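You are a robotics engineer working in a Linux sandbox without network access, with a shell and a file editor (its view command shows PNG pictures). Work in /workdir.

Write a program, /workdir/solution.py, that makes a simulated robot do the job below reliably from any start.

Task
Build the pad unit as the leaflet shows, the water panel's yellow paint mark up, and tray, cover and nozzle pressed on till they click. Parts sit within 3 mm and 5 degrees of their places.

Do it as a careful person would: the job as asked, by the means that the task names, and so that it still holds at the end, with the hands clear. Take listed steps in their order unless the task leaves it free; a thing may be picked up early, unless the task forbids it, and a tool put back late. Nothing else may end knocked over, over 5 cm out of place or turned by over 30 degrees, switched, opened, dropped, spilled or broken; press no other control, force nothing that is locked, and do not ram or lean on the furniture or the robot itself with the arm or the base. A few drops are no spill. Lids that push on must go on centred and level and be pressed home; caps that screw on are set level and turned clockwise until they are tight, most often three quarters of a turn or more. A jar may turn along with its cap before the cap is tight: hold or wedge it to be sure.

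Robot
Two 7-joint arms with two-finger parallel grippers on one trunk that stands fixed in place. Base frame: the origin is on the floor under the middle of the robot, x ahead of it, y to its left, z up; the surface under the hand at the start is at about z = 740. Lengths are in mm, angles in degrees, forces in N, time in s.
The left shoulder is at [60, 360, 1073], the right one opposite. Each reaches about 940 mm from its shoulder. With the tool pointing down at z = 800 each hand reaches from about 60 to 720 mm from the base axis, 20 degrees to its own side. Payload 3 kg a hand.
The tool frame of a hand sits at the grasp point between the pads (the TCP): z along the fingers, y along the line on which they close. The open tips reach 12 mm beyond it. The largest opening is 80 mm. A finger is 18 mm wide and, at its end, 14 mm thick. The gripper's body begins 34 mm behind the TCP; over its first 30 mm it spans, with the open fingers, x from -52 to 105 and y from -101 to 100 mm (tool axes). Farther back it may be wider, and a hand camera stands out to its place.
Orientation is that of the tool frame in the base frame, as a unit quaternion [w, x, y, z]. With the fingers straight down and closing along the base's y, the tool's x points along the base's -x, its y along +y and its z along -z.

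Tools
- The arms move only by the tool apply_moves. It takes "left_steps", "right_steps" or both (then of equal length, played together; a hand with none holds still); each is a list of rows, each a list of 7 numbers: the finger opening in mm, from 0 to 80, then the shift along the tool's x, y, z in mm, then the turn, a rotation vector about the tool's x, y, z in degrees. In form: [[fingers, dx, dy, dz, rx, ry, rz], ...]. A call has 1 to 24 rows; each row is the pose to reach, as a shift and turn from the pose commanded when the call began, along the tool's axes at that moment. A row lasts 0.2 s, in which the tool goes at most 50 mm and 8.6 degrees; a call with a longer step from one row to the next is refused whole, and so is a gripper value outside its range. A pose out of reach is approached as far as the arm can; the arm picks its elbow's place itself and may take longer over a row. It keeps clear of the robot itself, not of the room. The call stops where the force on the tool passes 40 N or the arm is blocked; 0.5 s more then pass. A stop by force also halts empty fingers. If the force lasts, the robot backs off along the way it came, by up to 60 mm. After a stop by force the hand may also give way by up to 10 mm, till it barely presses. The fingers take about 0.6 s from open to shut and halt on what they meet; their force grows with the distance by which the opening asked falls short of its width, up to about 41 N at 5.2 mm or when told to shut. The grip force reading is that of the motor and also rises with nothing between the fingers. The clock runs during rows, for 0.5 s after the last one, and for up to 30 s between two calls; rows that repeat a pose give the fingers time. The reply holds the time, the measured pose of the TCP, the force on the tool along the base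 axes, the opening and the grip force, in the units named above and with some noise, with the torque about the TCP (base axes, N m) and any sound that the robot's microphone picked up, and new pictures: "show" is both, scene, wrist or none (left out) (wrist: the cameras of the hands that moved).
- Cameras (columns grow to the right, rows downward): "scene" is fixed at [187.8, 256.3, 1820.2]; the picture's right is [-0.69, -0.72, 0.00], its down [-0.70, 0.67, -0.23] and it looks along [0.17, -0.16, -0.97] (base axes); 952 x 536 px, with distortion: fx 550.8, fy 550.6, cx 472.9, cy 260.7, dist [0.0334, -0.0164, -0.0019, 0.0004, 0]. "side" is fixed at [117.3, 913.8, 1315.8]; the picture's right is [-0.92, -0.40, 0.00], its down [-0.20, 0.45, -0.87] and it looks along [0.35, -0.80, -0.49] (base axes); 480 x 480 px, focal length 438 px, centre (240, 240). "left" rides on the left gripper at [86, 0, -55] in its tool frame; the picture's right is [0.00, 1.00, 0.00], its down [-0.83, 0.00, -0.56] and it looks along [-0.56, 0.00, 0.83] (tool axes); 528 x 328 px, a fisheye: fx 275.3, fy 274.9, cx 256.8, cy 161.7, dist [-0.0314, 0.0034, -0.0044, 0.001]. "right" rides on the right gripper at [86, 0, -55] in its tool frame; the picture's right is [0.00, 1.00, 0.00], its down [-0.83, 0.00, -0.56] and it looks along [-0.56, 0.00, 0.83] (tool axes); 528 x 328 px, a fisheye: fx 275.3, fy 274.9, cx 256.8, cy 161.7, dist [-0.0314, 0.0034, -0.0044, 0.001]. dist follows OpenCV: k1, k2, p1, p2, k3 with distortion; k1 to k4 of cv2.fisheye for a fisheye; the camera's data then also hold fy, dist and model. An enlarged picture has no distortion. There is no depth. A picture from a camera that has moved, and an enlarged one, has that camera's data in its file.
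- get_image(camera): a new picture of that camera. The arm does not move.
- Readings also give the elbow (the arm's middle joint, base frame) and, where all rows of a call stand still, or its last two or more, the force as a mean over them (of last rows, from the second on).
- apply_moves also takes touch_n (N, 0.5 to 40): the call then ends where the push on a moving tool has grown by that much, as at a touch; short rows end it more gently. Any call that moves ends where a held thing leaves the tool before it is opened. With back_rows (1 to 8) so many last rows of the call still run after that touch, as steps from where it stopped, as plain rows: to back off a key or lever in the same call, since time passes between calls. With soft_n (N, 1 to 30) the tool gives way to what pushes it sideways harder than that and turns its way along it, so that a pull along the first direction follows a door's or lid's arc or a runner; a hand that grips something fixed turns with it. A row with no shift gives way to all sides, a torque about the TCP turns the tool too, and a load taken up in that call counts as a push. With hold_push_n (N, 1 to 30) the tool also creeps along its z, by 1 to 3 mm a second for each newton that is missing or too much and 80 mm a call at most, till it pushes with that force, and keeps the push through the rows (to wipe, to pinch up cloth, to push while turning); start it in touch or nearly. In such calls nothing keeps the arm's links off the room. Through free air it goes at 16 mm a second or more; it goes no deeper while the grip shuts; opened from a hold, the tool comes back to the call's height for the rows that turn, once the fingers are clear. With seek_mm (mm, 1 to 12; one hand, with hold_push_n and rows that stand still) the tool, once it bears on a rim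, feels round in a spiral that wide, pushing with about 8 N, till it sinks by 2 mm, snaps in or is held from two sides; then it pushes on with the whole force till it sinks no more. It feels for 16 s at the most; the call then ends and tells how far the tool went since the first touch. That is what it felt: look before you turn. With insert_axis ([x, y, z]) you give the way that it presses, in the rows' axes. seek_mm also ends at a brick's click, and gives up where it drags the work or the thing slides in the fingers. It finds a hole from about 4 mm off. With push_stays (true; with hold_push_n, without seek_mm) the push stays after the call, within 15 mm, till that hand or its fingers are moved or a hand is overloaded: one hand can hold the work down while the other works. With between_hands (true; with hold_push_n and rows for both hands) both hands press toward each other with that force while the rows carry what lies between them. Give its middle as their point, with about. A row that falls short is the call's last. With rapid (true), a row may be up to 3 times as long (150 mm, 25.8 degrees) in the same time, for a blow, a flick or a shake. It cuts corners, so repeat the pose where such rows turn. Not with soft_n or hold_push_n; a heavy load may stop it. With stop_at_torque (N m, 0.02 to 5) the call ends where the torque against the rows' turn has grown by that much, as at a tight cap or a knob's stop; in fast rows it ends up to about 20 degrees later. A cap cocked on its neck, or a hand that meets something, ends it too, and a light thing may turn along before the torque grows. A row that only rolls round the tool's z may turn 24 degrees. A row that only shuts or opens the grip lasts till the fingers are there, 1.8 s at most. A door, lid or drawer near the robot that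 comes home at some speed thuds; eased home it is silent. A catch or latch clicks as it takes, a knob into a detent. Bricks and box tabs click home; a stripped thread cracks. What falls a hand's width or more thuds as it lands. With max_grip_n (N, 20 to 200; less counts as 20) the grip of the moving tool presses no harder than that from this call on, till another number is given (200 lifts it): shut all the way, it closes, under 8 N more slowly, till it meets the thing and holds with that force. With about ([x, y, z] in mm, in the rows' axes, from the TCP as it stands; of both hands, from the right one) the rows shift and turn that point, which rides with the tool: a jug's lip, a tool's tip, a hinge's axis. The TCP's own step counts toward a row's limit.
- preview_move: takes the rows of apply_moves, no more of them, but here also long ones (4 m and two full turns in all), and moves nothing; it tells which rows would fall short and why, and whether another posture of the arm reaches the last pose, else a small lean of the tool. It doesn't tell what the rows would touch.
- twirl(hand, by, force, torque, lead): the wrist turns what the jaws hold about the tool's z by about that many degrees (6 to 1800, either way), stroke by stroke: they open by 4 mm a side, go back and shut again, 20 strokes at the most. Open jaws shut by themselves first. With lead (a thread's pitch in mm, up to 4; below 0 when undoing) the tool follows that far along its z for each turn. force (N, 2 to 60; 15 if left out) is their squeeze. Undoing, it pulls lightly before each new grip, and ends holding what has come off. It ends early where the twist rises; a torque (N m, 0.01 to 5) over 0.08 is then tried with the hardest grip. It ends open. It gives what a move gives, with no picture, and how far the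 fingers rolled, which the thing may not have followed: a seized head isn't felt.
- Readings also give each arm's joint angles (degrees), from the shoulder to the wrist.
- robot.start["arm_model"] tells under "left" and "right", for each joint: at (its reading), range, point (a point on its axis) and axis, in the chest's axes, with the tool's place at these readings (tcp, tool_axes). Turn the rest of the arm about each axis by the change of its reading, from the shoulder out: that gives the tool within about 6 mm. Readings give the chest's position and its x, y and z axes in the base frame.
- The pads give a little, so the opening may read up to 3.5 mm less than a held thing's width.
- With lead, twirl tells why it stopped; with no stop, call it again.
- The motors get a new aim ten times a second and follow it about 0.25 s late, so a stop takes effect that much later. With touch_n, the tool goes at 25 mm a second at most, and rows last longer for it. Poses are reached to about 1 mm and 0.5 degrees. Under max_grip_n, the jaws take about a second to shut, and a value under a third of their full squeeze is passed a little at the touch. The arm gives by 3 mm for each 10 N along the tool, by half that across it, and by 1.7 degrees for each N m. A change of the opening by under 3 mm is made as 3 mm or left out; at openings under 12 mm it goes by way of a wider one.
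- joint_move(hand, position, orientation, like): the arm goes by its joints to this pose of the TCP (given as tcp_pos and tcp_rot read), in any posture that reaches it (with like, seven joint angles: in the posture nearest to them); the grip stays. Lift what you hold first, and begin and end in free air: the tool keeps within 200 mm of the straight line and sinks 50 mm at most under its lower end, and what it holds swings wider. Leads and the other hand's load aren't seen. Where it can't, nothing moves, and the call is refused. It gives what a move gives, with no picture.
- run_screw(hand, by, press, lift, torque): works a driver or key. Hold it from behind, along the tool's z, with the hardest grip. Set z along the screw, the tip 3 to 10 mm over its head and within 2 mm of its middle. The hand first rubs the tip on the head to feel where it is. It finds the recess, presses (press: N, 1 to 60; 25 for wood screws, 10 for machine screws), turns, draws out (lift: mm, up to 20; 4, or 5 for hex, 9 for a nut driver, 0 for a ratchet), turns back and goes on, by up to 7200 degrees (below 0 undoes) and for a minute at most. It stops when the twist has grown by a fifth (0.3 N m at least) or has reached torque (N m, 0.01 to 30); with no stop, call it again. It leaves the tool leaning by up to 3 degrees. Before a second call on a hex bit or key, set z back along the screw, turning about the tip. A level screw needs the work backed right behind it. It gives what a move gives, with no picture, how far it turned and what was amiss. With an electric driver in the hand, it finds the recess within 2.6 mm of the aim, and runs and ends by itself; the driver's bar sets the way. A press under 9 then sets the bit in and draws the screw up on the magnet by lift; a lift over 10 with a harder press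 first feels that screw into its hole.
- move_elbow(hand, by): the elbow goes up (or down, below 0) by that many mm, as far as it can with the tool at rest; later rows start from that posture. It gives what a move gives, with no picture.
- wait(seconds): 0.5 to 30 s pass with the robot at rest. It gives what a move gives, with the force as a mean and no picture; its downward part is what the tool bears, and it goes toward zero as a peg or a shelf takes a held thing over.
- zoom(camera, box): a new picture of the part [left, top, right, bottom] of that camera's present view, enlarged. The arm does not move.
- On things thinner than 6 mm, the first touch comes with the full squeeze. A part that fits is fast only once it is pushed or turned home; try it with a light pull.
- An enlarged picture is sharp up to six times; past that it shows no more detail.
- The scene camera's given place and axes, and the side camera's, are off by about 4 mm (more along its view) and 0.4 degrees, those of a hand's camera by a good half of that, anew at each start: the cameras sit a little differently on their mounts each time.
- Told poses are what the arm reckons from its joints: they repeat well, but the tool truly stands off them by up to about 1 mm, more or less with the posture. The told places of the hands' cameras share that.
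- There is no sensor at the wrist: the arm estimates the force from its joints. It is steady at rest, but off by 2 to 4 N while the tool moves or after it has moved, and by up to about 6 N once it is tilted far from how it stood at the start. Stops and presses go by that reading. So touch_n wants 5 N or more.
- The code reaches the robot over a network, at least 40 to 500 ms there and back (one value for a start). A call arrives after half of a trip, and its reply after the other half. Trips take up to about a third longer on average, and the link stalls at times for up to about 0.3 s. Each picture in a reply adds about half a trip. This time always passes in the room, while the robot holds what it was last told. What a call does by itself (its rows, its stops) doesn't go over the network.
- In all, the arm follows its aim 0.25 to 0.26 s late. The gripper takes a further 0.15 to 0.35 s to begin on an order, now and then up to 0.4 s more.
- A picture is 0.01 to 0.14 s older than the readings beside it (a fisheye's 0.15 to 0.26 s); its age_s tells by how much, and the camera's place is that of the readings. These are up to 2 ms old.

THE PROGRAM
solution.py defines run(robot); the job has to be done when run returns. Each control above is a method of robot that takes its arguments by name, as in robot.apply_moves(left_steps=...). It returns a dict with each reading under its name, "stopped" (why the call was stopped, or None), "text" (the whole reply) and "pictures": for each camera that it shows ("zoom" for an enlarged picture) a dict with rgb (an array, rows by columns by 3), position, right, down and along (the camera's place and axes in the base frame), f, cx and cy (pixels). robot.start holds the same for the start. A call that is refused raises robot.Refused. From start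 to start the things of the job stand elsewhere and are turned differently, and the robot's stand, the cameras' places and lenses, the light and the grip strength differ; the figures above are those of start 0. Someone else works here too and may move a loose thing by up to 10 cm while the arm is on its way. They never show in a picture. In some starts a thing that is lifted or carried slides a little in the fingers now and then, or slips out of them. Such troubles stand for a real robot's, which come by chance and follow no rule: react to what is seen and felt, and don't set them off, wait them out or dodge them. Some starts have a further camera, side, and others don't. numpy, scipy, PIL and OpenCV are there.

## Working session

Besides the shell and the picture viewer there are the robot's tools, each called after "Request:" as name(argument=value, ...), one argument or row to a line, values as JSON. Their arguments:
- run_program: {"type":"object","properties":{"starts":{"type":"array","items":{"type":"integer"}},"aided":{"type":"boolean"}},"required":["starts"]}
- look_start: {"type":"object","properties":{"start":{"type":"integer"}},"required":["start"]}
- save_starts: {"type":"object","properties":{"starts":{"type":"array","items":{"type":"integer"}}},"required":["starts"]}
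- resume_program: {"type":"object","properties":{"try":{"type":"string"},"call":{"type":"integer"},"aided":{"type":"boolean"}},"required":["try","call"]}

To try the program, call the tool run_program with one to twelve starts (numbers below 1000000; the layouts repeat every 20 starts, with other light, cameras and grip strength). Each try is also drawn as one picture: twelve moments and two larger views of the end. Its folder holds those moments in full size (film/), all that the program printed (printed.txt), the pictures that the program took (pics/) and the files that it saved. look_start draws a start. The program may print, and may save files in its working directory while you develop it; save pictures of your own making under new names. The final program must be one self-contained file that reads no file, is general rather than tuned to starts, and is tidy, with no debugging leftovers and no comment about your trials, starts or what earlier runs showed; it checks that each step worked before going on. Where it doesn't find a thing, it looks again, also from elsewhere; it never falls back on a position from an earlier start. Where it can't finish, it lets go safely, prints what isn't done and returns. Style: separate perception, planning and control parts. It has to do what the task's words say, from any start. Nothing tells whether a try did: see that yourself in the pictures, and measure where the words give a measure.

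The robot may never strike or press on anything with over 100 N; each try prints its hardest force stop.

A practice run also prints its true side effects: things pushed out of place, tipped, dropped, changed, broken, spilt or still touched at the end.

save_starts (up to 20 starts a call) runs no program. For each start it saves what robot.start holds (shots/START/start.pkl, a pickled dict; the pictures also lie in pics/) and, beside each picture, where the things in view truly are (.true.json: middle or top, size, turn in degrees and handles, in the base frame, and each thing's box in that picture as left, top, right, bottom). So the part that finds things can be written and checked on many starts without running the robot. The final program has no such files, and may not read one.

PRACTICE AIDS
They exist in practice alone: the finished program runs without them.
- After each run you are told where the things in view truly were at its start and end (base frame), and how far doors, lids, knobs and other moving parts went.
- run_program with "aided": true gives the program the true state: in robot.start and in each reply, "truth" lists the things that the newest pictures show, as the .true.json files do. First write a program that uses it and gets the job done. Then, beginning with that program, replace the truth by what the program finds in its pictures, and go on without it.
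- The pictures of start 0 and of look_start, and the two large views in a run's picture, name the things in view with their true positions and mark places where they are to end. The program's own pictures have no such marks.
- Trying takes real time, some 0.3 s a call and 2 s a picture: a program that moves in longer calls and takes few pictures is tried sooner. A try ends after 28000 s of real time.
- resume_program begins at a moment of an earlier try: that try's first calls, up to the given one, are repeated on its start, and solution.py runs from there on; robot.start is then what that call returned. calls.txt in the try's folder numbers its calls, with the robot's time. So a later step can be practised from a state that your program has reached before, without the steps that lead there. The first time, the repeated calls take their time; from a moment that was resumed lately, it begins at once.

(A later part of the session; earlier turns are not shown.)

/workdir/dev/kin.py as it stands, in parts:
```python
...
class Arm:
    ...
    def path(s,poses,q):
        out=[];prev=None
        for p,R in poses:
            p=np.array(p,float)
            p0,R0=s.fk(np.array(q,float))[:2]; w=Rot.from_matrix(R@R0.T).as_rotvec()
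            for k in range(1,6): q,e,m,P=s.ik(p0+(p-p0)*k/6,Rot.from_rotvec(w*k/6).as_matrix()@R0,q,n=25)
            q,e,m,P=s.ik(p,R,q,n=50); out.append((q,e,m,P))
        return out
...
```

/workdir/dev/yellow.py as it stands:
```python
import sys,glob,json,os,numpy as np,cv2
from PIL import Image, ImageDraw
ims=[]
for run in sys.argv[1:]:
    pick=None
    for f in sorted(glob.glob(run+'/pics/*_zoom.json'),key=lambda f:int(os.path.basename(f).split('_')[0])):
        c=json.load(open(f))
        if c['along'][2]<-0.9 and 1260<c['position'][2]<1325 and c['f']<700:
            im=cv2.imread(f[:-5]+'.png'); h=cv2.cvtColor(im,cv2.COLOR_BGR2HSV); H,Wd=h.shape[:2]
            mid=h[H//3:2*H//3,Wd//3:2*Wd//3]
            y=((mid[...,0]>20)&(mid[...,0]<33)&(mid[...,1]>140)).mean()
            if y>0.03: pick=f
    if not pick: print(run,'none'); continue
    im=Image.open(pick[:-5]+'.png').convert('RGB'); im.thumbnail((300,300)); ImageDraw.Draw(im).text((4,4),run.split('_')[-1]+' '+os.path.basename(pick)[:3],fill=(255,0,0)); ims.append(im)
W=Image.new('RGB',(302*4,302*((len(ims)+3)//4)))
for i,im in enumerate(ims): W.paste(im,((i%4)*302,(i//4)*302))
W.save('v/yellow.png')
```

View /workdir/v/yellow.png

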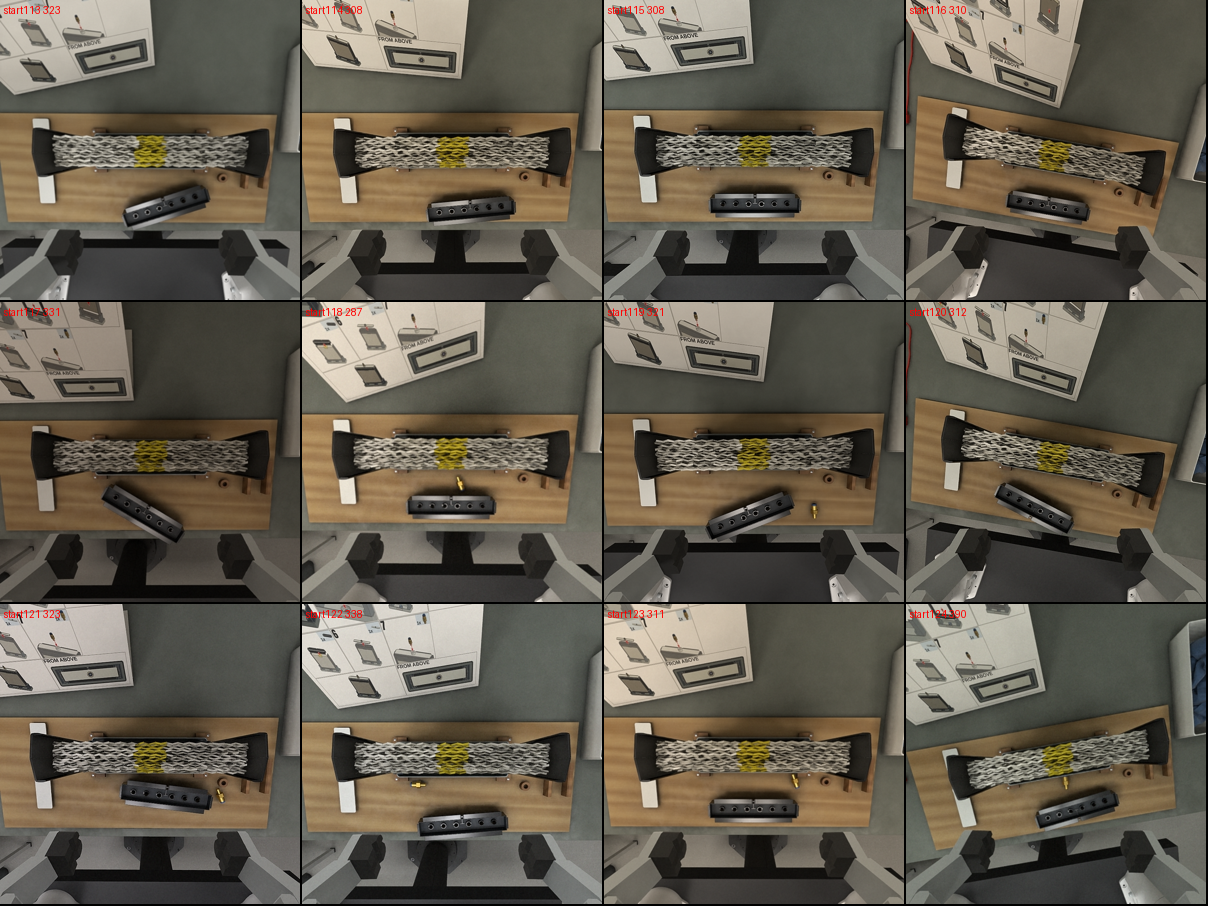

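Request:
run_program(
  starts=[125,126,127,128,129,130,131,132,133,134,135,136],
)

```text
start 125: the program ran to its end; ended at 644 s after 441 calls; force stops 0; side effects: none; picture: runs/042_start125/film.png
truly, at the start (base frame, mm): drain strainer middle [414.0, -208.0, 764.0], turned 7.0 degrees; short pad frame middle [479.0, 307.0, 780.0], turned -90.0 degrees; small water panel middle [480.0, -330.0, 878.0], turned -64.0 degrees; black water tray middle [349.0, -38.0, 777.0], turned 102.0 degrees; splash cover middle [505.0, 307.0, 765.0], turned 0.0 degrees; feed nozzle middle [368.0, -265.0, 762.0], turned -73.0 degrees; blue work t-shirt middle [708.0, -508.0, 788.0], its own corners (two of the hem, then the upper outer ends) [[699.0, -415.0, 749.0], [727.0, -519.0, 746.0], [578.0, -428.0, 756.0], [767.0, -439.0, 745.0]], the middle of its top edge [675.0, -617.0, 749.0], 12% lying open; white laundry tote middle [685.0, -516.0, 777.0], turned -180.0 degrees; pad leaflet middle [832.0, 147.0, 873.0], turned -99.0 degrees; drain base middle [540.0, -15.0, 804.0], turned -90.0 degrees; pad kit board middle [480.0, 30.0, 761.0], turned -90.0 degrees; red plug middle [574.0, 488.0, 747.0], turned -90.0 degrees
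truly, at the end (base frame, mm): drain strainer middle [540.0, -15.0, 770.0], turned 57.0 degrees; short pad frame middle [541.0, -14.0, 933.0], turned -90.0 degrees; small water panel middle [541.0, -14.0, 938.0], turned -90.0 degrees; black water tray middle [541.0, -14.0, 1065.0], turned -90.0 degrees; splash cover middle [541.0, -14.0, 1096.0], turned -90.0 degrees; feed nozzle middle [541.0, -14.0, 1117.0], turned 89.0 degrees
The pad unit is built.

start 126: the program ran to its end; ended at 579 s after 443 calls; force stops 0; side effects: none; picture: runs/042_start126/film.png
truly, at the start (base frame, mm): drain strainer middle [298.0, -209.0, 764.0], turned -23.0 degrees; short pad frame middle [429.0, 357.0, 780.0], turned -90.0 degrees; small water panel middle [430.0, -280.0, 878.0], turned -40.0 degrees; black water tray middle [330.0, 35.0, 777.0], turned -90.0 degrees; splash cover middle [455.0, 357.0, 765.0], turned 0.0 degrees; feed nozzle middle [393.0, -139.0, 762.0], turned 38.0 degrees; pad leaflet middle [725.0, 214.0, 873.0], turned -93.0 degrees; drain base middle [490.0, 35.0, 804.0], turned -90.0 degrees; blue work t-shirt middle [658.0, -458.0, 788.0], its own corners (two of the hem, then the upper outer ends) [[649.0, -365.0, 749.0], [677.0, -469.0, 746.0], [528.0, -378.0, 756.0], [717.0, -389.0, 745.0]], the middle of its top edge [625.0, -567.0, 749.0], 12% lying open; pad kit board middle [430.0, 80.0, 761.0], turned -90.0 degrees; white laundry tote middle [635.0, -466.0, 777.0], turned -180.0 degrees
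truly, at the end (base frame, mm): drain strainer middle [491.0, 36.0, 770.0], turned -18.0 degrees; short pad frame middle [491.0, 35.0, 933.0], turned -90.0 degrees; small water panel middle [490.0, 36.0, 938.0], turned 90.0 degrees; black water tray middle [491.0, 35.0, 1065.0], turned -90.0 degrees; splash cover middle [491.0, 35.0, 1096.0], turned -90.0 degrees; feed nozzle middle [491.0, 35.0, 1117.0], turned 90.0 degrees
The pad unit is built.

start 127: the program ran to its end; ended at 673 s after 440 calls; force stops 0; side effects: none; picture: runs/042_start127/film.png
truly, at the start (base frame, mm): drain strainer middle [464.0, -275.0, 764.0], turned -105.0 degrees; short pad frame middle [529.0, 257.0, 780.0], turned -90.0 degrees; small water panel middle [530.0, -380.0, 878.0], turned -31.0 degrees; black water tray middle [430.0, -65.0, 777.0], turned -90.0 degrees; splash cover middle [555.0, 257.0, 765.0], turned 0.0 degrees; feed nozzle middle [560.0, -313.0, 762.0], turned -16.0 degrees; pad kit board middle [530.0, -20.0, 761.0], turned -90.0 degrees; drain base middle [590.0, -65.0, 804.0], turned -90.0 degrees; pad leaflet middle [848.0, 132.0, 873.0], turned -99.0 degrees
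truly, at the end (base frame, mm): drain strainer middle [590.0, -64.0, 770.0], turned -82.0 degrees; short pad frame middle [591.0, -66.0, 933.0], turned -90.0 degrees; small water panel middle [590.0, -65.0, 938.0], turned -90.0 degrees; black water tray middle [591.0, -66.0, 1065.0], turned -90.0 degrees; splash cover middle [591.0, -66.0, 1096.0], turned -90.0 degrees; feed nozzle middle [591.0, -66.0, 1117.0], turned 90.0 degrees
The pad unit is built.

start 128: the program ran to its end; ended at 731 s after 479 calls; force stops 0; side effects: none; picture: runs/042_start128/film.png
truly, at the start (base frame, mm): drain strainer middle [564.0, -323.0, 764.0], turned 104.0 degrees; short pad frame middle [529.0, 257.0, 780.0], turned -90.0 degrees; small water panel middle [530.0, -380.0, 878.0], turned -34.0 degrees; black water tray middle [430.0, -65.0, 777.0], turned -90.0 degrees; splash cover middle [555.0, 257.0, 765.0], turned 0.0 degrees; feed nozzle middle [473.0, -232.0, 762.0], turned 66.0 degrees; pad leaflet middle [841.0, 179.0, 873.0], turned -97.0 degrees; drain base middle [590.0, -65.0, 804.0], turned -90.0 degrees; pad kit board middle [530.0, -20.0, 761.0], turned -90.0 degrees
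truly, at the end (base frame, mm): drain strainer middle [590.0, -64.0, 770.0], turned 165.0 degrees; short pad frame middle [590.0, -64.0, 933.0], turned -90.0 degrees; small water panel middle [590.0, -64.0, 938.0], turned -90.0 degrees; black water tray middle [590.0, -64.0, 1065.0], turned -90.0 degrees; splash cover middle [590.0, -64.0, 1096.0], turned -90.0 degrees; feed nozzle middle [590.0, -64.0, 1117.0], turned 90.0 degrees
The pad unit is built.

start 129: the program ran to its end; ended at 746 s after 474 calls; force stops 0; side effects: none; picture: runs/042_start129/film.png
truly, at the start (base frame, mm): drain strainer middle [468.0, -330.0, 764.0], turned -101.0 degrees; short pad frame middle [429.0, 207.0, 780.0], turned -90.0 degrees; small water panel middle [430.0, -430.0, 878.0], turned -29.0 degrees; black water tray middle [370.0, -82.0, 777.0], turned 95.0 degrees; splash cover middle [455.0, 207.0, 765.0], turned 0.0 degrees; feed nozzle middle [316.0, -275.0, 762.0], turned 12.0 degrees; pad leaflet middle [800.0, 21.0, 873.0], turned -101.0 degrees; drain base middle [490.0, -115.0, 804.0], turned -90.0 degrees; pad kit board middle [430.0, -70.0, 761.0], turned -90.0 degrees; blue work t-shirt middle [658.0, -608.0, 788.0], its own corners (two of the hem, then the upper outer ends) [[649.0, -515.0, 749.0], [677.0, -619.0, 746.0], [528.0, -528.0, 756.0], [717.0, -539.0, 745.0]], the middle of its top edge [625.0, -717.0, 749.0], 12% lying open; white laundry tote middle [635.0, -616.0, 777.0], turned -180.0 degrees
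truly, at the end (base frame, mm): short pad frame middle [491.0, -115.0, 933.0], turned -90.0 degrees; small water panel middle [490.0, -115.0, 938.0], turned -90.0 degrees; black water tray middle [491.0, -115.0, 1065.0], turned -90.0 degrees; splash cover middle [491.0, -115.0, 1096.0], turned -90.0 degrees; feed nozzle middle [491.0, -115.0, 1117.0], turned 84.0 degrees
The pad unit is built.

start 130: the program ran to its end; ended at 576 s after 451 calls; force stops 0; side effects: none; picture: runs/042_start130/film.png
truly, at the start (base frame, mm): drain strainer middle [514.0, -214.0, 764.0], turned 37.0 degrees; short pad frame middle [579.0, 307.0, 780.0], turned -90.0 degrees; small water panel middle [580.0, -330.0, 878.0], turned -32.0 degrees; black water tray middle [480.0, -15.0, 777.0], turned -90.0 degrees; splash cover middle [605.0, 307.0, 765.0], turned 0.0 degrees; feed nozzle middle [600.0, -259.0, 762.0], turned -70.0 degrees; drain base middle [640.0, -15.0, 804.0], turned -90.0 degrees; pad kit board middle [580.0, 30.0, 761.0], turned -90.0 degrees; blue work t-shirt middle [808.0, -508.0, 788.0], its own corners (two of the hem, then the upper outer ends) [[799.0, -415.0, 749.0], [827.0, -519.0, 746.0], [678.0, -428.0, 756.0], [867.0, -439.0, 745.0]], the middle of its top edge [775.0, -617.0, 749.0], 12% lying open; white laundry tote middle [785.0, -516.0, 777.0], turned -180.0 degrees
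truly, at the end (base frame, mm): drain strainer middle [639.0, -15.0, 770.0], turned 71.0 degrees; short pad frame middle [641.0, -15.0, 933.0], turned -90.0 degrees; small water panel middle [641.0, -14.0, 938.0], turned -90.0 degrees; black water tray middle [641.0, -15.0, 1065.0], turned -90.0 degrees; splash cover middle [641.0, -15.0, 1096.0], turned -90.0 degrees; feed nozzle middle [641.0, -15.0, 1117.0], turned 89.0 degrees
The pad unit is built.

start 131: the program ran to its end; ended at 723 s after 557 calls; force stops 0; side effects: none; picture: runs/042_start131/film.png
truly, at the start (base frame, mm): drain strainer middle [349.0, -269.0, 764.0], turned 159.0 degrees; short pad frame middle [429.0, 307.0, 780.0], turned -90.0 degrees; small water panel middle [430.0, -330.0, 878.0], turned -41.0 degrees; black water tray middle [330.0, -15.0, 777.0], turned -90.0 degrees; splash cover middle [455.0, 307.0, 765.0], turned 0.0 degrees; feed nozzle middle [374.0, -217.0, 762.0], turned 16.0 degrees; blue work t-shirt middle [658.0, -508.0, 788.0], its own corners (two of the hem, then the upper outer ends) [[649.0, -415.0, 749.0], [677.0, -518.0, 746.0], [528.0, -427.0, 756.0], [717.0, -439.0, 745.0]], the middle of its top edge [626.0, -617.0, 749.0], 12% lying open; white laundry tote middle [635.0, -516.0, 777.0], turned -180.0 degrees; pad leaflet middle [781.0, 225.0, 873.0], turned -93.0 degrees; drain base middle [490.0, -15.0, 804.0], turned -90.0 degrees; pad kit board middle [430.0, 30.0, 761.0], turned -90.0 degrees
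truly, at the end (base frame, mm): drain strainer middle [490.0, -13.0, 770.0], turned -134.0 degrees; short pad frame middle [490.0, -13.0, 933.0], turned -90.0 degrees; small water panel middle [490.0, -13.0, 938.0], turned 90.0 degrees; black water tray middle [490.0, -13.0, 1065.0], turned -90.0 degrees; splash cover middle [490.0, -13.0, 1096.0], turned -90.0 degrees; feed nozzle middle [490.0, -13.0, 1117.0], turned 90.0 degrees
Trouble: the panel did not sit well.
The pad unit is built.

start 132: the program ran to its end; ended at 579 s after 453 calls; force stops 0; side effects: none; picture: runs/042_start132/film.png
truly, at the start (base frame, mm): drain strainer middle [308.0, -264.0, 764.0], turned 61.0 degrees; short pad frame middle [429.0, 257.0, 780.0], turned -90.0 degrees; small water panel middle [430.0, -380.0, 878.0], turned -33.0 degrees; black water tray middle [330.0, -65.0, 777.0], turned -90.0 degrees; splash cover middle [455.0, 257.0, 765.0], turned 0.0 degrees; feed nozzle middle [462.0, -297.0, 762.0], turned 7.0 degrees; pad leaflet middle [803.0, 135.0, 873.0], turned -96.0 degrees; drain base middle [490.0, -65.0, 804.0], turned -90.0 degrees; pad kit board middle [430.0, -20.0, 761.0], turned -90.0 degrees; blue work t-shirt middle [658.0, -558.0, 788.0], its own corners (two of the hem, then the upper outer ends) [[649.0, -465.0, 749.0], [677.0, -569.0, 746.0], [528.0, -478.0, 756.0], [717.0, -489.0, 745.0]], the middle of its top edge [625.0, -667.0, 749.0], 12% lying open; white laundry tote middle [635.0, -566.0, 777.0], turned -180.0 degrees
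truly, at the end (base frame, mm): drain strainer middle [490.0, -65.0, 770.0], turned 100.0 degrees; short pad frame middle [490.0, -65.0, 933.0], turned -90.0 degrees; small water panel middle [490.0, -66.0, 938.0], turned -90.0 degrees; black water tray middle [490.0, -65.0, 1065.0], turned -90.0 degrees; splash cover middle [490.0, -65.0, 1096.0], turned -90.0 degrees; feed nozzle middle [490.0, -65.0, 1117.0], turned 90.0 degrees
The pad unit is built.

start 133: the program ran to its end; ended at 716 s after 518 calls; force stops 0; side effects: none; picture: runs/042_start133/film.png
truly, at the start (base frame, mm): drain strainer middle [321.0, -253.0, 764.0], turned 105.0 degrees; short pad frame middle [429.0, 307.0, 780.0], turned -90.0 degrees; small water panel middle [430.0, -330.0, 878.0], turned -36.0 degrees; black water tray middle [326.0, -59.0, 777.0], turned -71.0 degrees; splash cover middle [455.0, 307.0, 765.0], turned 0.0 degrees; feed nozzle middle [460.0, -272.0, 762.0], turned 175.0 degrees; pad leaflet middle [788.0, 200.0, 873.0], turned -79.0 degrees; blue work t-shirt middle [658.0, -508.0, 788.0], its own corners (two of the hem, then the upper outer ends) [[649.0, -415.0, 749.0], [677.0, -519.0, 746.0], [528.0, -428.0, 756.0], [717.0, -439.0, 745.0]], the middle of its top edge [625.0, -617.0, 749.0], 12% lying open; white laundry tote middle [635.0, -516.0, 777.0], turned -180.0 degrees; drain base middle [490.0, -15.0, 804.0], turned -90.0 degrees; pad kit board middle [430.0, 30.0, 761.0], turned -90.0 degrees; red plug middle [524.0, 488.0, 747.0], turned -90.0 degrees; red lead middle [681.0, 500.0, 743.0]
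truly, at the end (base frame, mm): drain strainer middle [491.0, -15.0, 770.0], turned 146.0 degrees; short pad frame middle [491.0, -14.0, 933.0], turned -90.0 degrees; small water panel middle [491.0, -14.0, 938.0], turned 90.0 degrees; black water tray middle [491.0, -14.0, 1065.0], turned -90.0 degrees; splash cover middle [491.0, -14.0, 1096.0], turned -90.0 degrees; feed nozzle middle [491.0, -14.0, 1117.0], turned 91.0 degrees
Trouble: the nozzle slipped out of the fingers.
Trouble: the nozzle slipped out of the fingers.
Trouble: the nozzle slipped out of the fingers.
The pad unit is built.

start 134: the program ran to its end; ended at 577 s after 445 calls; force stops 0; side effects: none; picture: runs/042_start134/film.png
truly, at the start (base frame, mm): drain strainer middle [501.0, -175.0, 764.0], turned 177.0 degrees; short pad frame middle [529.0, 307.0, 780.0], turned -90.0 degrees; small water panel middle [530.0, -330.0, 878.0], turned -33.0 degrees; black water tray middle [414.0, -68.0, 777.0], turned -85.0 degrees; splash cover middle [555.0, 307.0, 765.0], turned 0.0 degrees; feed nozzle middle [574.0, -202.0, 762.0], turned -98.0 degrees; drain base middle [590.0, -15.0, 804.0], turned -90.0 degrees; pad leaflet middle [909.0, 163.0, 873.0], turned -95.0 degrees; pad kit board middle [530.0, 30.0, 761.0], turned -90.0 degrees; red plug middle [624.0, 488.0, 747.0], turned -90.0 degrees; red plug middle [624.0, 512.0, 747.0], turned -90.0 degrees; yellow plug middle [624.0, 535.0, 747.0], turned -90.0 degrees; yellow plug middle [624.0, 559.0, 747.0], turned -90.0 degrees; red lead middle [781.0, 501.0, 743.0]; blue work t-shirt middle [758.0, -508.0, 788.0], its own corners (two of the hem, then the upper outer ends) [[749.0, -414.0, 749.0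], [777.0, -518.0, 746.0], [628.0, -427.0, 756.0], [817.0, -439.0, 745.0]], the middle of its top edge [726.0, -617.0, 749.0], 12% lying open; green plug middle [624.0, 582.0, 747.0], turned -90.0 degrees
truly, at the end (base frame, mm): drain strainer middle [590.0, -15.0, 770.0], turned 175.0 degrees; short pad frame middle [591.0, -13.0, 933.0], turned -90.0 degrees; small water panel middle [591.0, -14.0, 938.0], turned -90.0 degrees; black water tray middle [591.0, -13.0, 1065.0], turned -90.0 degrees; splash cover middle [591.0, -13.0, 1096.0], turned -90.0 degrees; feed nozzle middle [591.0, -13.0, 1117.0], turned 90.0 degrees
The pad unit is built.

start 135: the program ran to its end; ended at 530 s after 452 calls; force stops 0; side effects: none; picture: runs/042_start135/film.png
truly, at the start (base frame, mm): drain strainer middle [408.0, -252.0, 764.0], turned -25.0 degrees; short pad frame middle [529.0, 257.0, 780.0], turned -90.0 degrees; small water panel middle [530.0, -380.0, 878.0], turned -32.0 degrees; black water tray middle [430.0, -65.0, 777.0], turned -90.0 degrees; splash cover middle [555.0, 257.0, 765.0], turned 0.0 degrees; feed nozzle middle [580.0, -328.0, 762.0], turned -147.0 degrees; drain base middle [590.0, -65.0, 804.0], turned -90.0 degrees; pad kit board middle [530.0, -20.0, 761.0], turned -90.0 degrees; pad leaflet middle [900.0, 158.0, 873.0], turned -84.0 degrees; blue work t-shirt middle [758.0, -558.0, 788.0], its own corners (two of the hem, then the upper outer ends) [[749.0, -465.0, 749.0], [777.0, -569.0, 746.0], [628.0, -478.0, 756.0], [817.0, -489.0, 745.0]], the middle of its top edge [725.0, -667.0, 749.0], 12% lying open
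truly, at the end (base frame, mm): drain strainer middle [590.0, -65.0, 770.0], turned 15.0 degrees; short pad frame middle [590.0, -67.0, 933.0], turned -90.0 degrees; small water panel middle [591.0, -67.0, 938.0], turned -90.0 degrees; black water tray middle [590.0, -67.0, 1065.0], turned -90.0 degrees; splash cover middle [590.0, -67.0, 1096.0], turned -90.0 degrees; feed nozzle middle [590.0, -67.0, 1117.0], turned 101.0 degrees
The pad unit is built.

start 136: the program ran to its end; ended at 687 s after 500 calls; force stops 0; side effects: none; picture: runs/042_start136/film.png
truly, at the start (base frame, mm): drain strainer middle [364.0, -120.0, 764.0], turned 161.0 degrees; short pad frame middle [429.0, 407.0, 780.0], turned -90.0 degrees; small water panel middle [430.0, -230.0, 878.0], turned -32.0 degrees; black water tray middle [330.0, 85.0, 777.0], turned -90.0 degrees; splash cover middle [455.0, 407.0, 765.0], turned 0.0 degrees; feed nozzle middle [457.0, -181.0, 762.0], turned 69.0 degrees; drain base middle [490.0, 85.0, 804.0], turned -90.0 degrees; pad kit board middle [430.0, 130.0, 761.0], turned -90.0 degrees; pad leaflet middle [767.0, 297.0, 873.0], turned -99.0 degrees; blue work t-shirt middle [658.0, -408.0, 788.0], its own corners (two of the hem, then the upper outer ends) [[649.0, -315.0, 749.0], [677.0, -419.0, 746.0], [528.0, -328.0, 756.0], [717.0, -339.0, 745.0]], the middle of its top edge [625.0, -517.0, 749.0], 12% lying open; white laundry tote middle [635.0, -416.0, 777.0], turned -180.0 degrees
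truly, at the end (base frame, mm): drain strainer middle [490.0, 85.0, 770.0], turned 164.0 degrees; short pad frame middle [491.0, 86.0, 933.0], turned -90.0 degrees; small water panel middle [491.0, 85.0, 938.0], turned -90.0 degrees; black water tray middle [491.0, 86.0, 1065.0], turned -90.0 degrees; splash cover middle [491.0, 86.0, 1096.0], turned -90.0 degrees; feed nozzle middle [491.0, 86.0, 1117.0], turned 76.0 degrees
Trouble: there is no room to grasp the strainer.
The pad unit is built.
```

```bash
cd /workdir && cmp solution.py runs/042_start136/solution.py && echo same; export OMP_NUM_THREADS=1; python dev/yellow.py runs/042_start*; ls runs/042_start129/film; grep -c . runs/042_start129/calls.txt
```

```text
same
00_0s.png
01_34s.png
02_59s.png
03_94s.png
04_135s.png
05_168s.png
06_246s.png
07_305s.png
08_425s.png
09_589s.png
10_654s.png
11_746s.png
472
```

View /workdir/v/yellow.png

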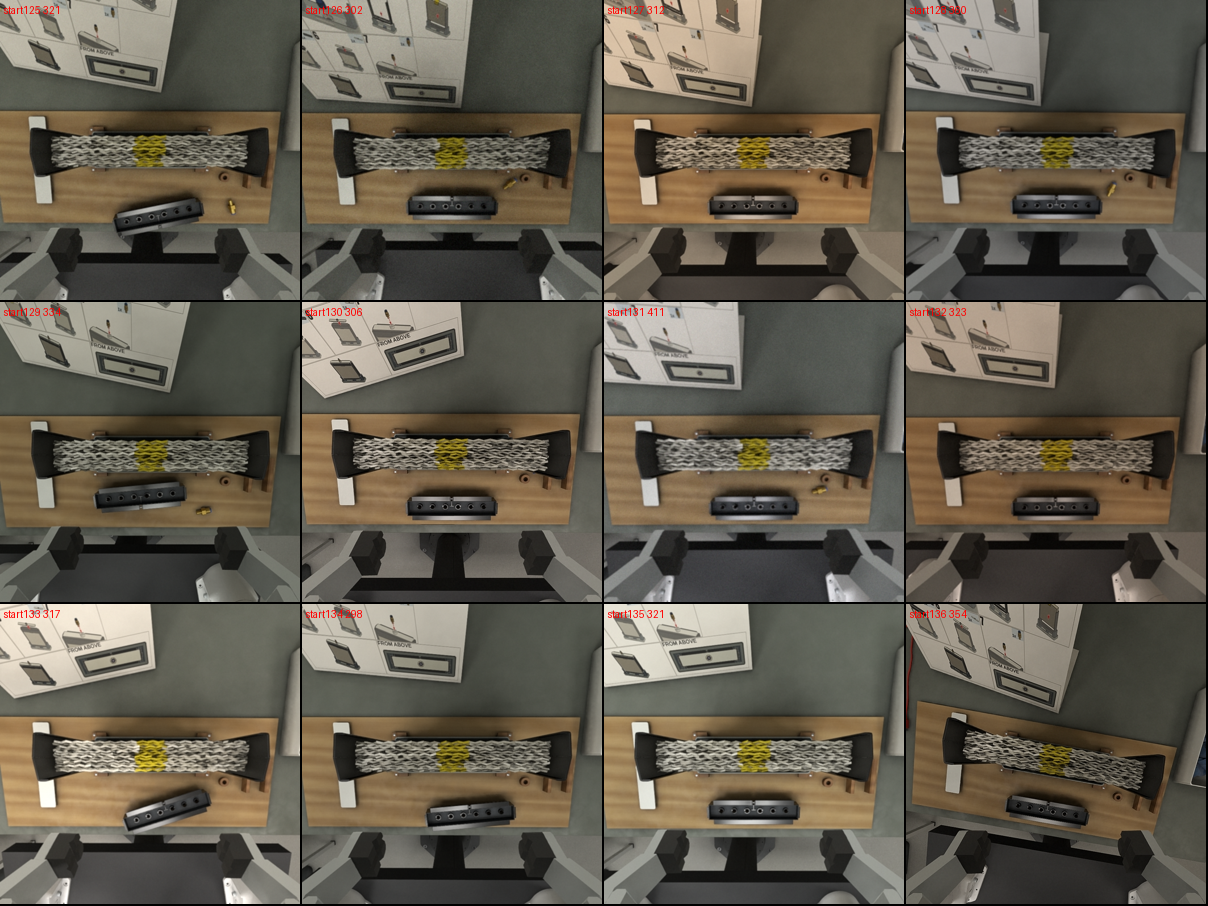

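View /workdir/runs/042_start129/film.png

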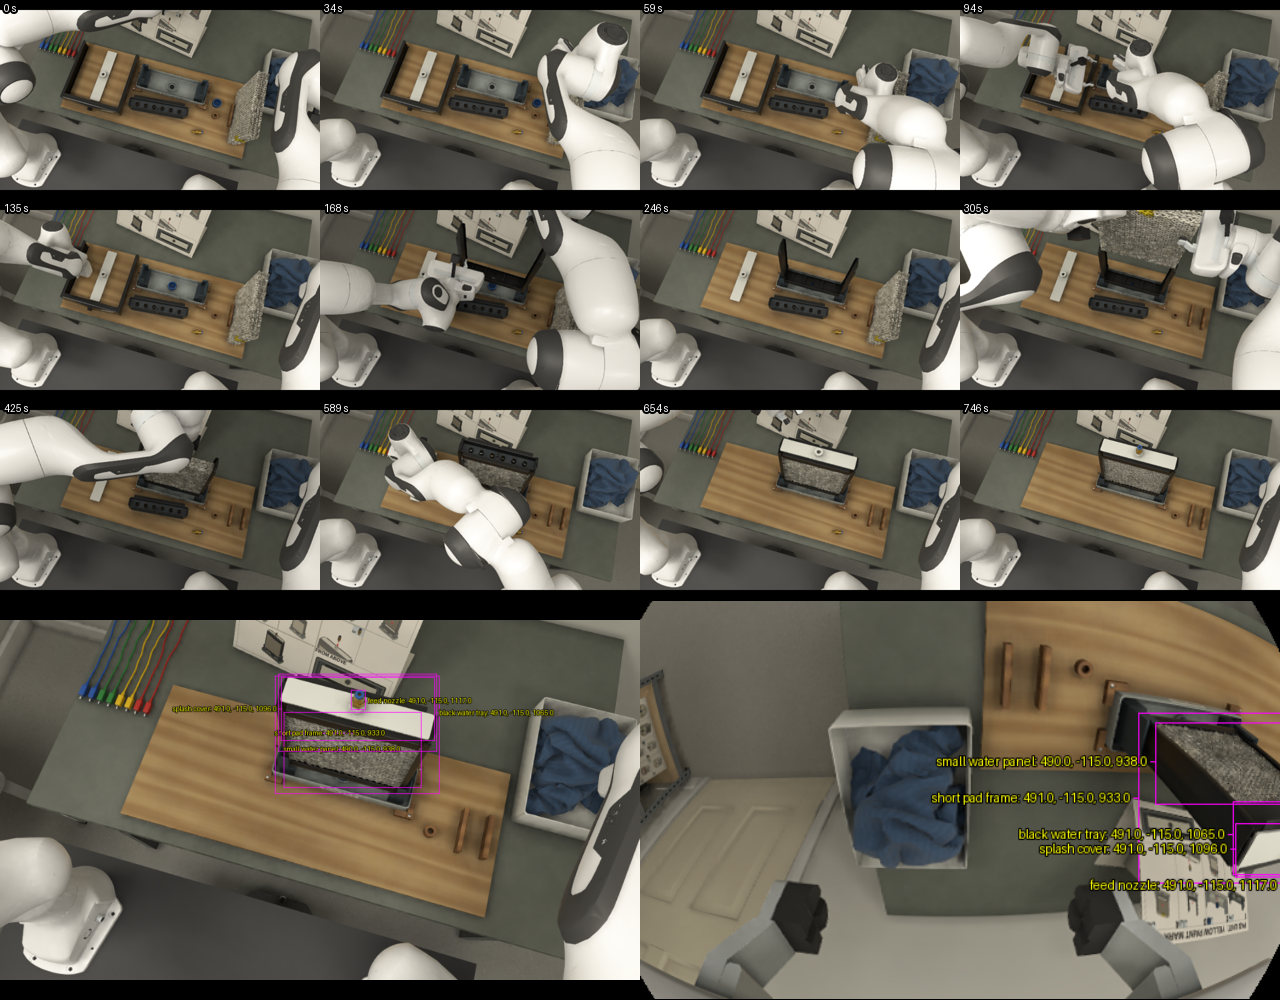

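View /workdir/runs/042_start133/film.png

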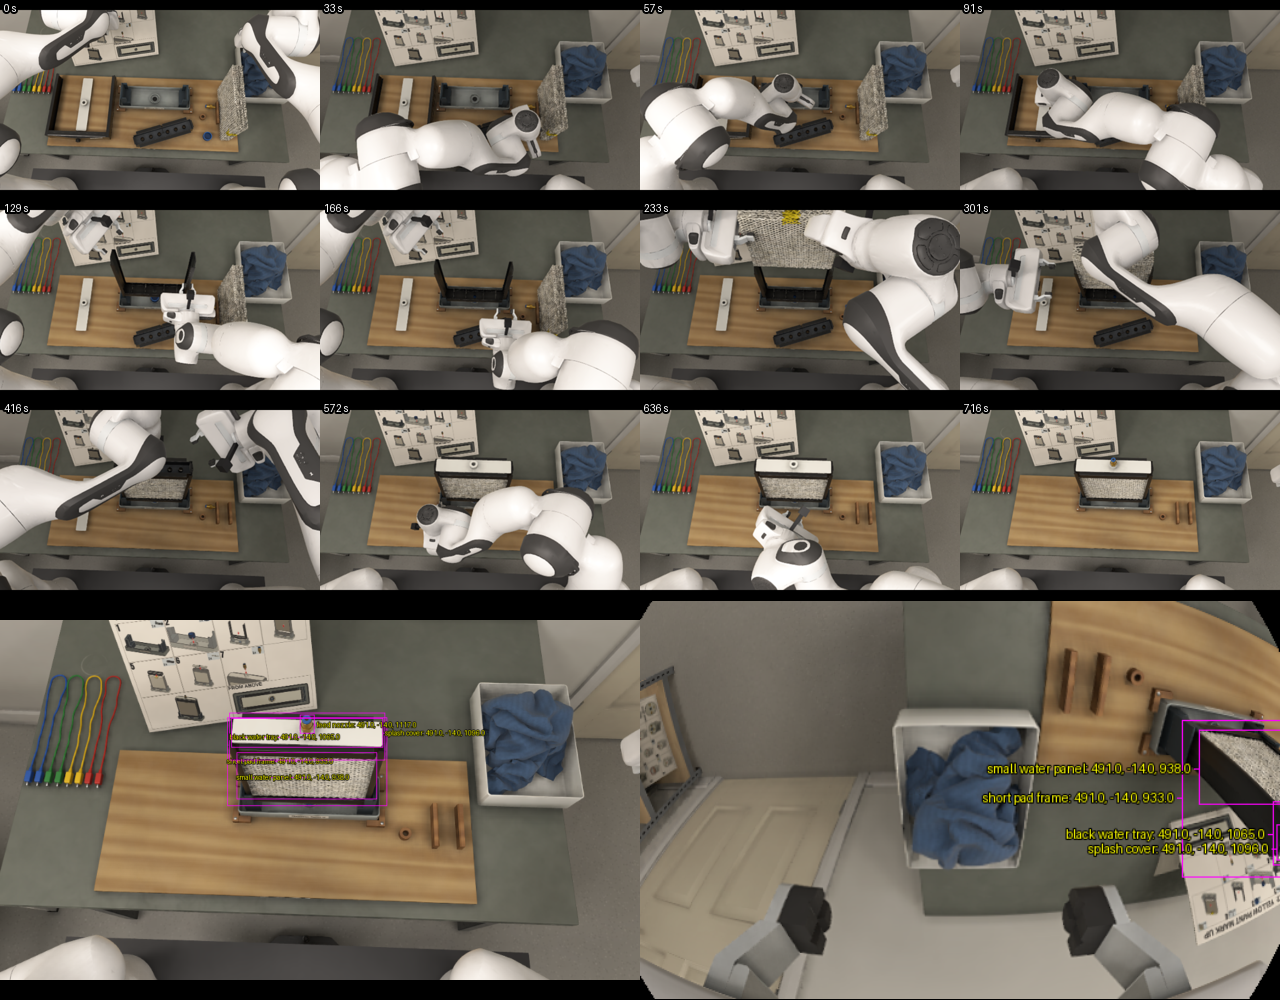

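```bash
cd /workdir && cat > dev/lastpics.py <<'E'
import sys,glob,os
from PIL import Image, ImageDraw
run,a,b=sys.argv[1],int(sys.argv[2]),int(sys.argv[3]); S=int(sys.argv[4]) if len(sys.argv)>4 else 240; C=int(sys.argv[5]) if len(sys.argv)>5 else 7
calls=[l.split() for l in open(f'runs/{run}/calls.txt') if l.split()[-1]=='zoom']
fs=sorted(glob.glob(f'runs/{run}/pics/*_zoom.png'),key=lambda f:int(os.path.basename(f).split('_')[0]))
items=list(zip(calls[-len(fs):],fs))[a:b or None]
W=Image.new('RGB',(S*C,S*((len(items)+C-1)//C)))
for i,(c,f) in enumerate(items):
    im=Image.open(f).convert('RGB'); im.thumbnail((S-2,S-2)); ImageDraw.Draw(im).text((4,4),f'c{c[0]} {c[1]}s',fill=(255,0,0)); W.paste(im,((i%C)*S,(i//C)*S))
W.save('v/m.png')
E
python dev/lastpics.py 042_start133 -43 -8; sed -n '395,490p' runs/042_start133/calls.txt | awk '{printf "%s:%s:%s ", $1,$2,substr($4,1,1)}'
```

```text
395:515.2:z 396:517.3:a 397:519.1:a 398:522.2:a 399:523.4:w 400:523.5:z 401:525.2:a 402:527.2:a 403:528.7:a 404:531.2:a 405:532.3:w 406:532.5:z 407:534.9:j 408:536.3:j 409:538.2:j 410:539.4:w 411:539.5:z 412:541.9:a 413:543.5:a 414:546.0:a 415:548.0:j 416:549.7:j 417:551.5:j 418:553.4:j 419:555.1:a 420:556.3:w 421:556.4:z 422:557.2:z 423:559.9:j 424:561.8:j 425:563.6:j 426:565.7:j 427:566.8:j 428:567.9:w 429:568.1:z 430:570.3:a 431:572.2:a 432:575.2:a 433:576.4:w 434:576.6:z 435:578.2:a 436:580.5:a 437:582.0:a 438:584.5:a 439:586.9:j 440:588.6:a 441:591.0:a 442:592.9:j 443:594.4:j 444:596.0:j 445:598.4:j 446:600.2:a 447:601.4:w 448:601.6:z 449:602.5:z 450:605.3:j 451:608.0:j 452:609.9:j 453:611.0:w 454:611.2:z 455:613.3:a 456:615.1:a 457:618.2:a 458:619.4:w 459:619.5:z 460:621.2:a 461:623.5:a 462:624.9:a 463:627.4:a 464:629.1:j 465:631.3:j 466:633.0:a 467:635.6:a 468:638.2:j 469:640.0:j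 470:641.4:j 471:643.1:a 472:644.2:w 473:644.5:z 474:645.3:z 475:648.2:j 476:650.6:j 477:652.3:j 478:653.5:w 479:653.7:z 480:656.0:a 481:657.8:a 482:660.9:a 483:662.0:w 484:662.2:z 485:663.9:a 486:666.1:a 487:667.6:a 488:670.1:a 489:671.8:j 490:674.2:j 
```

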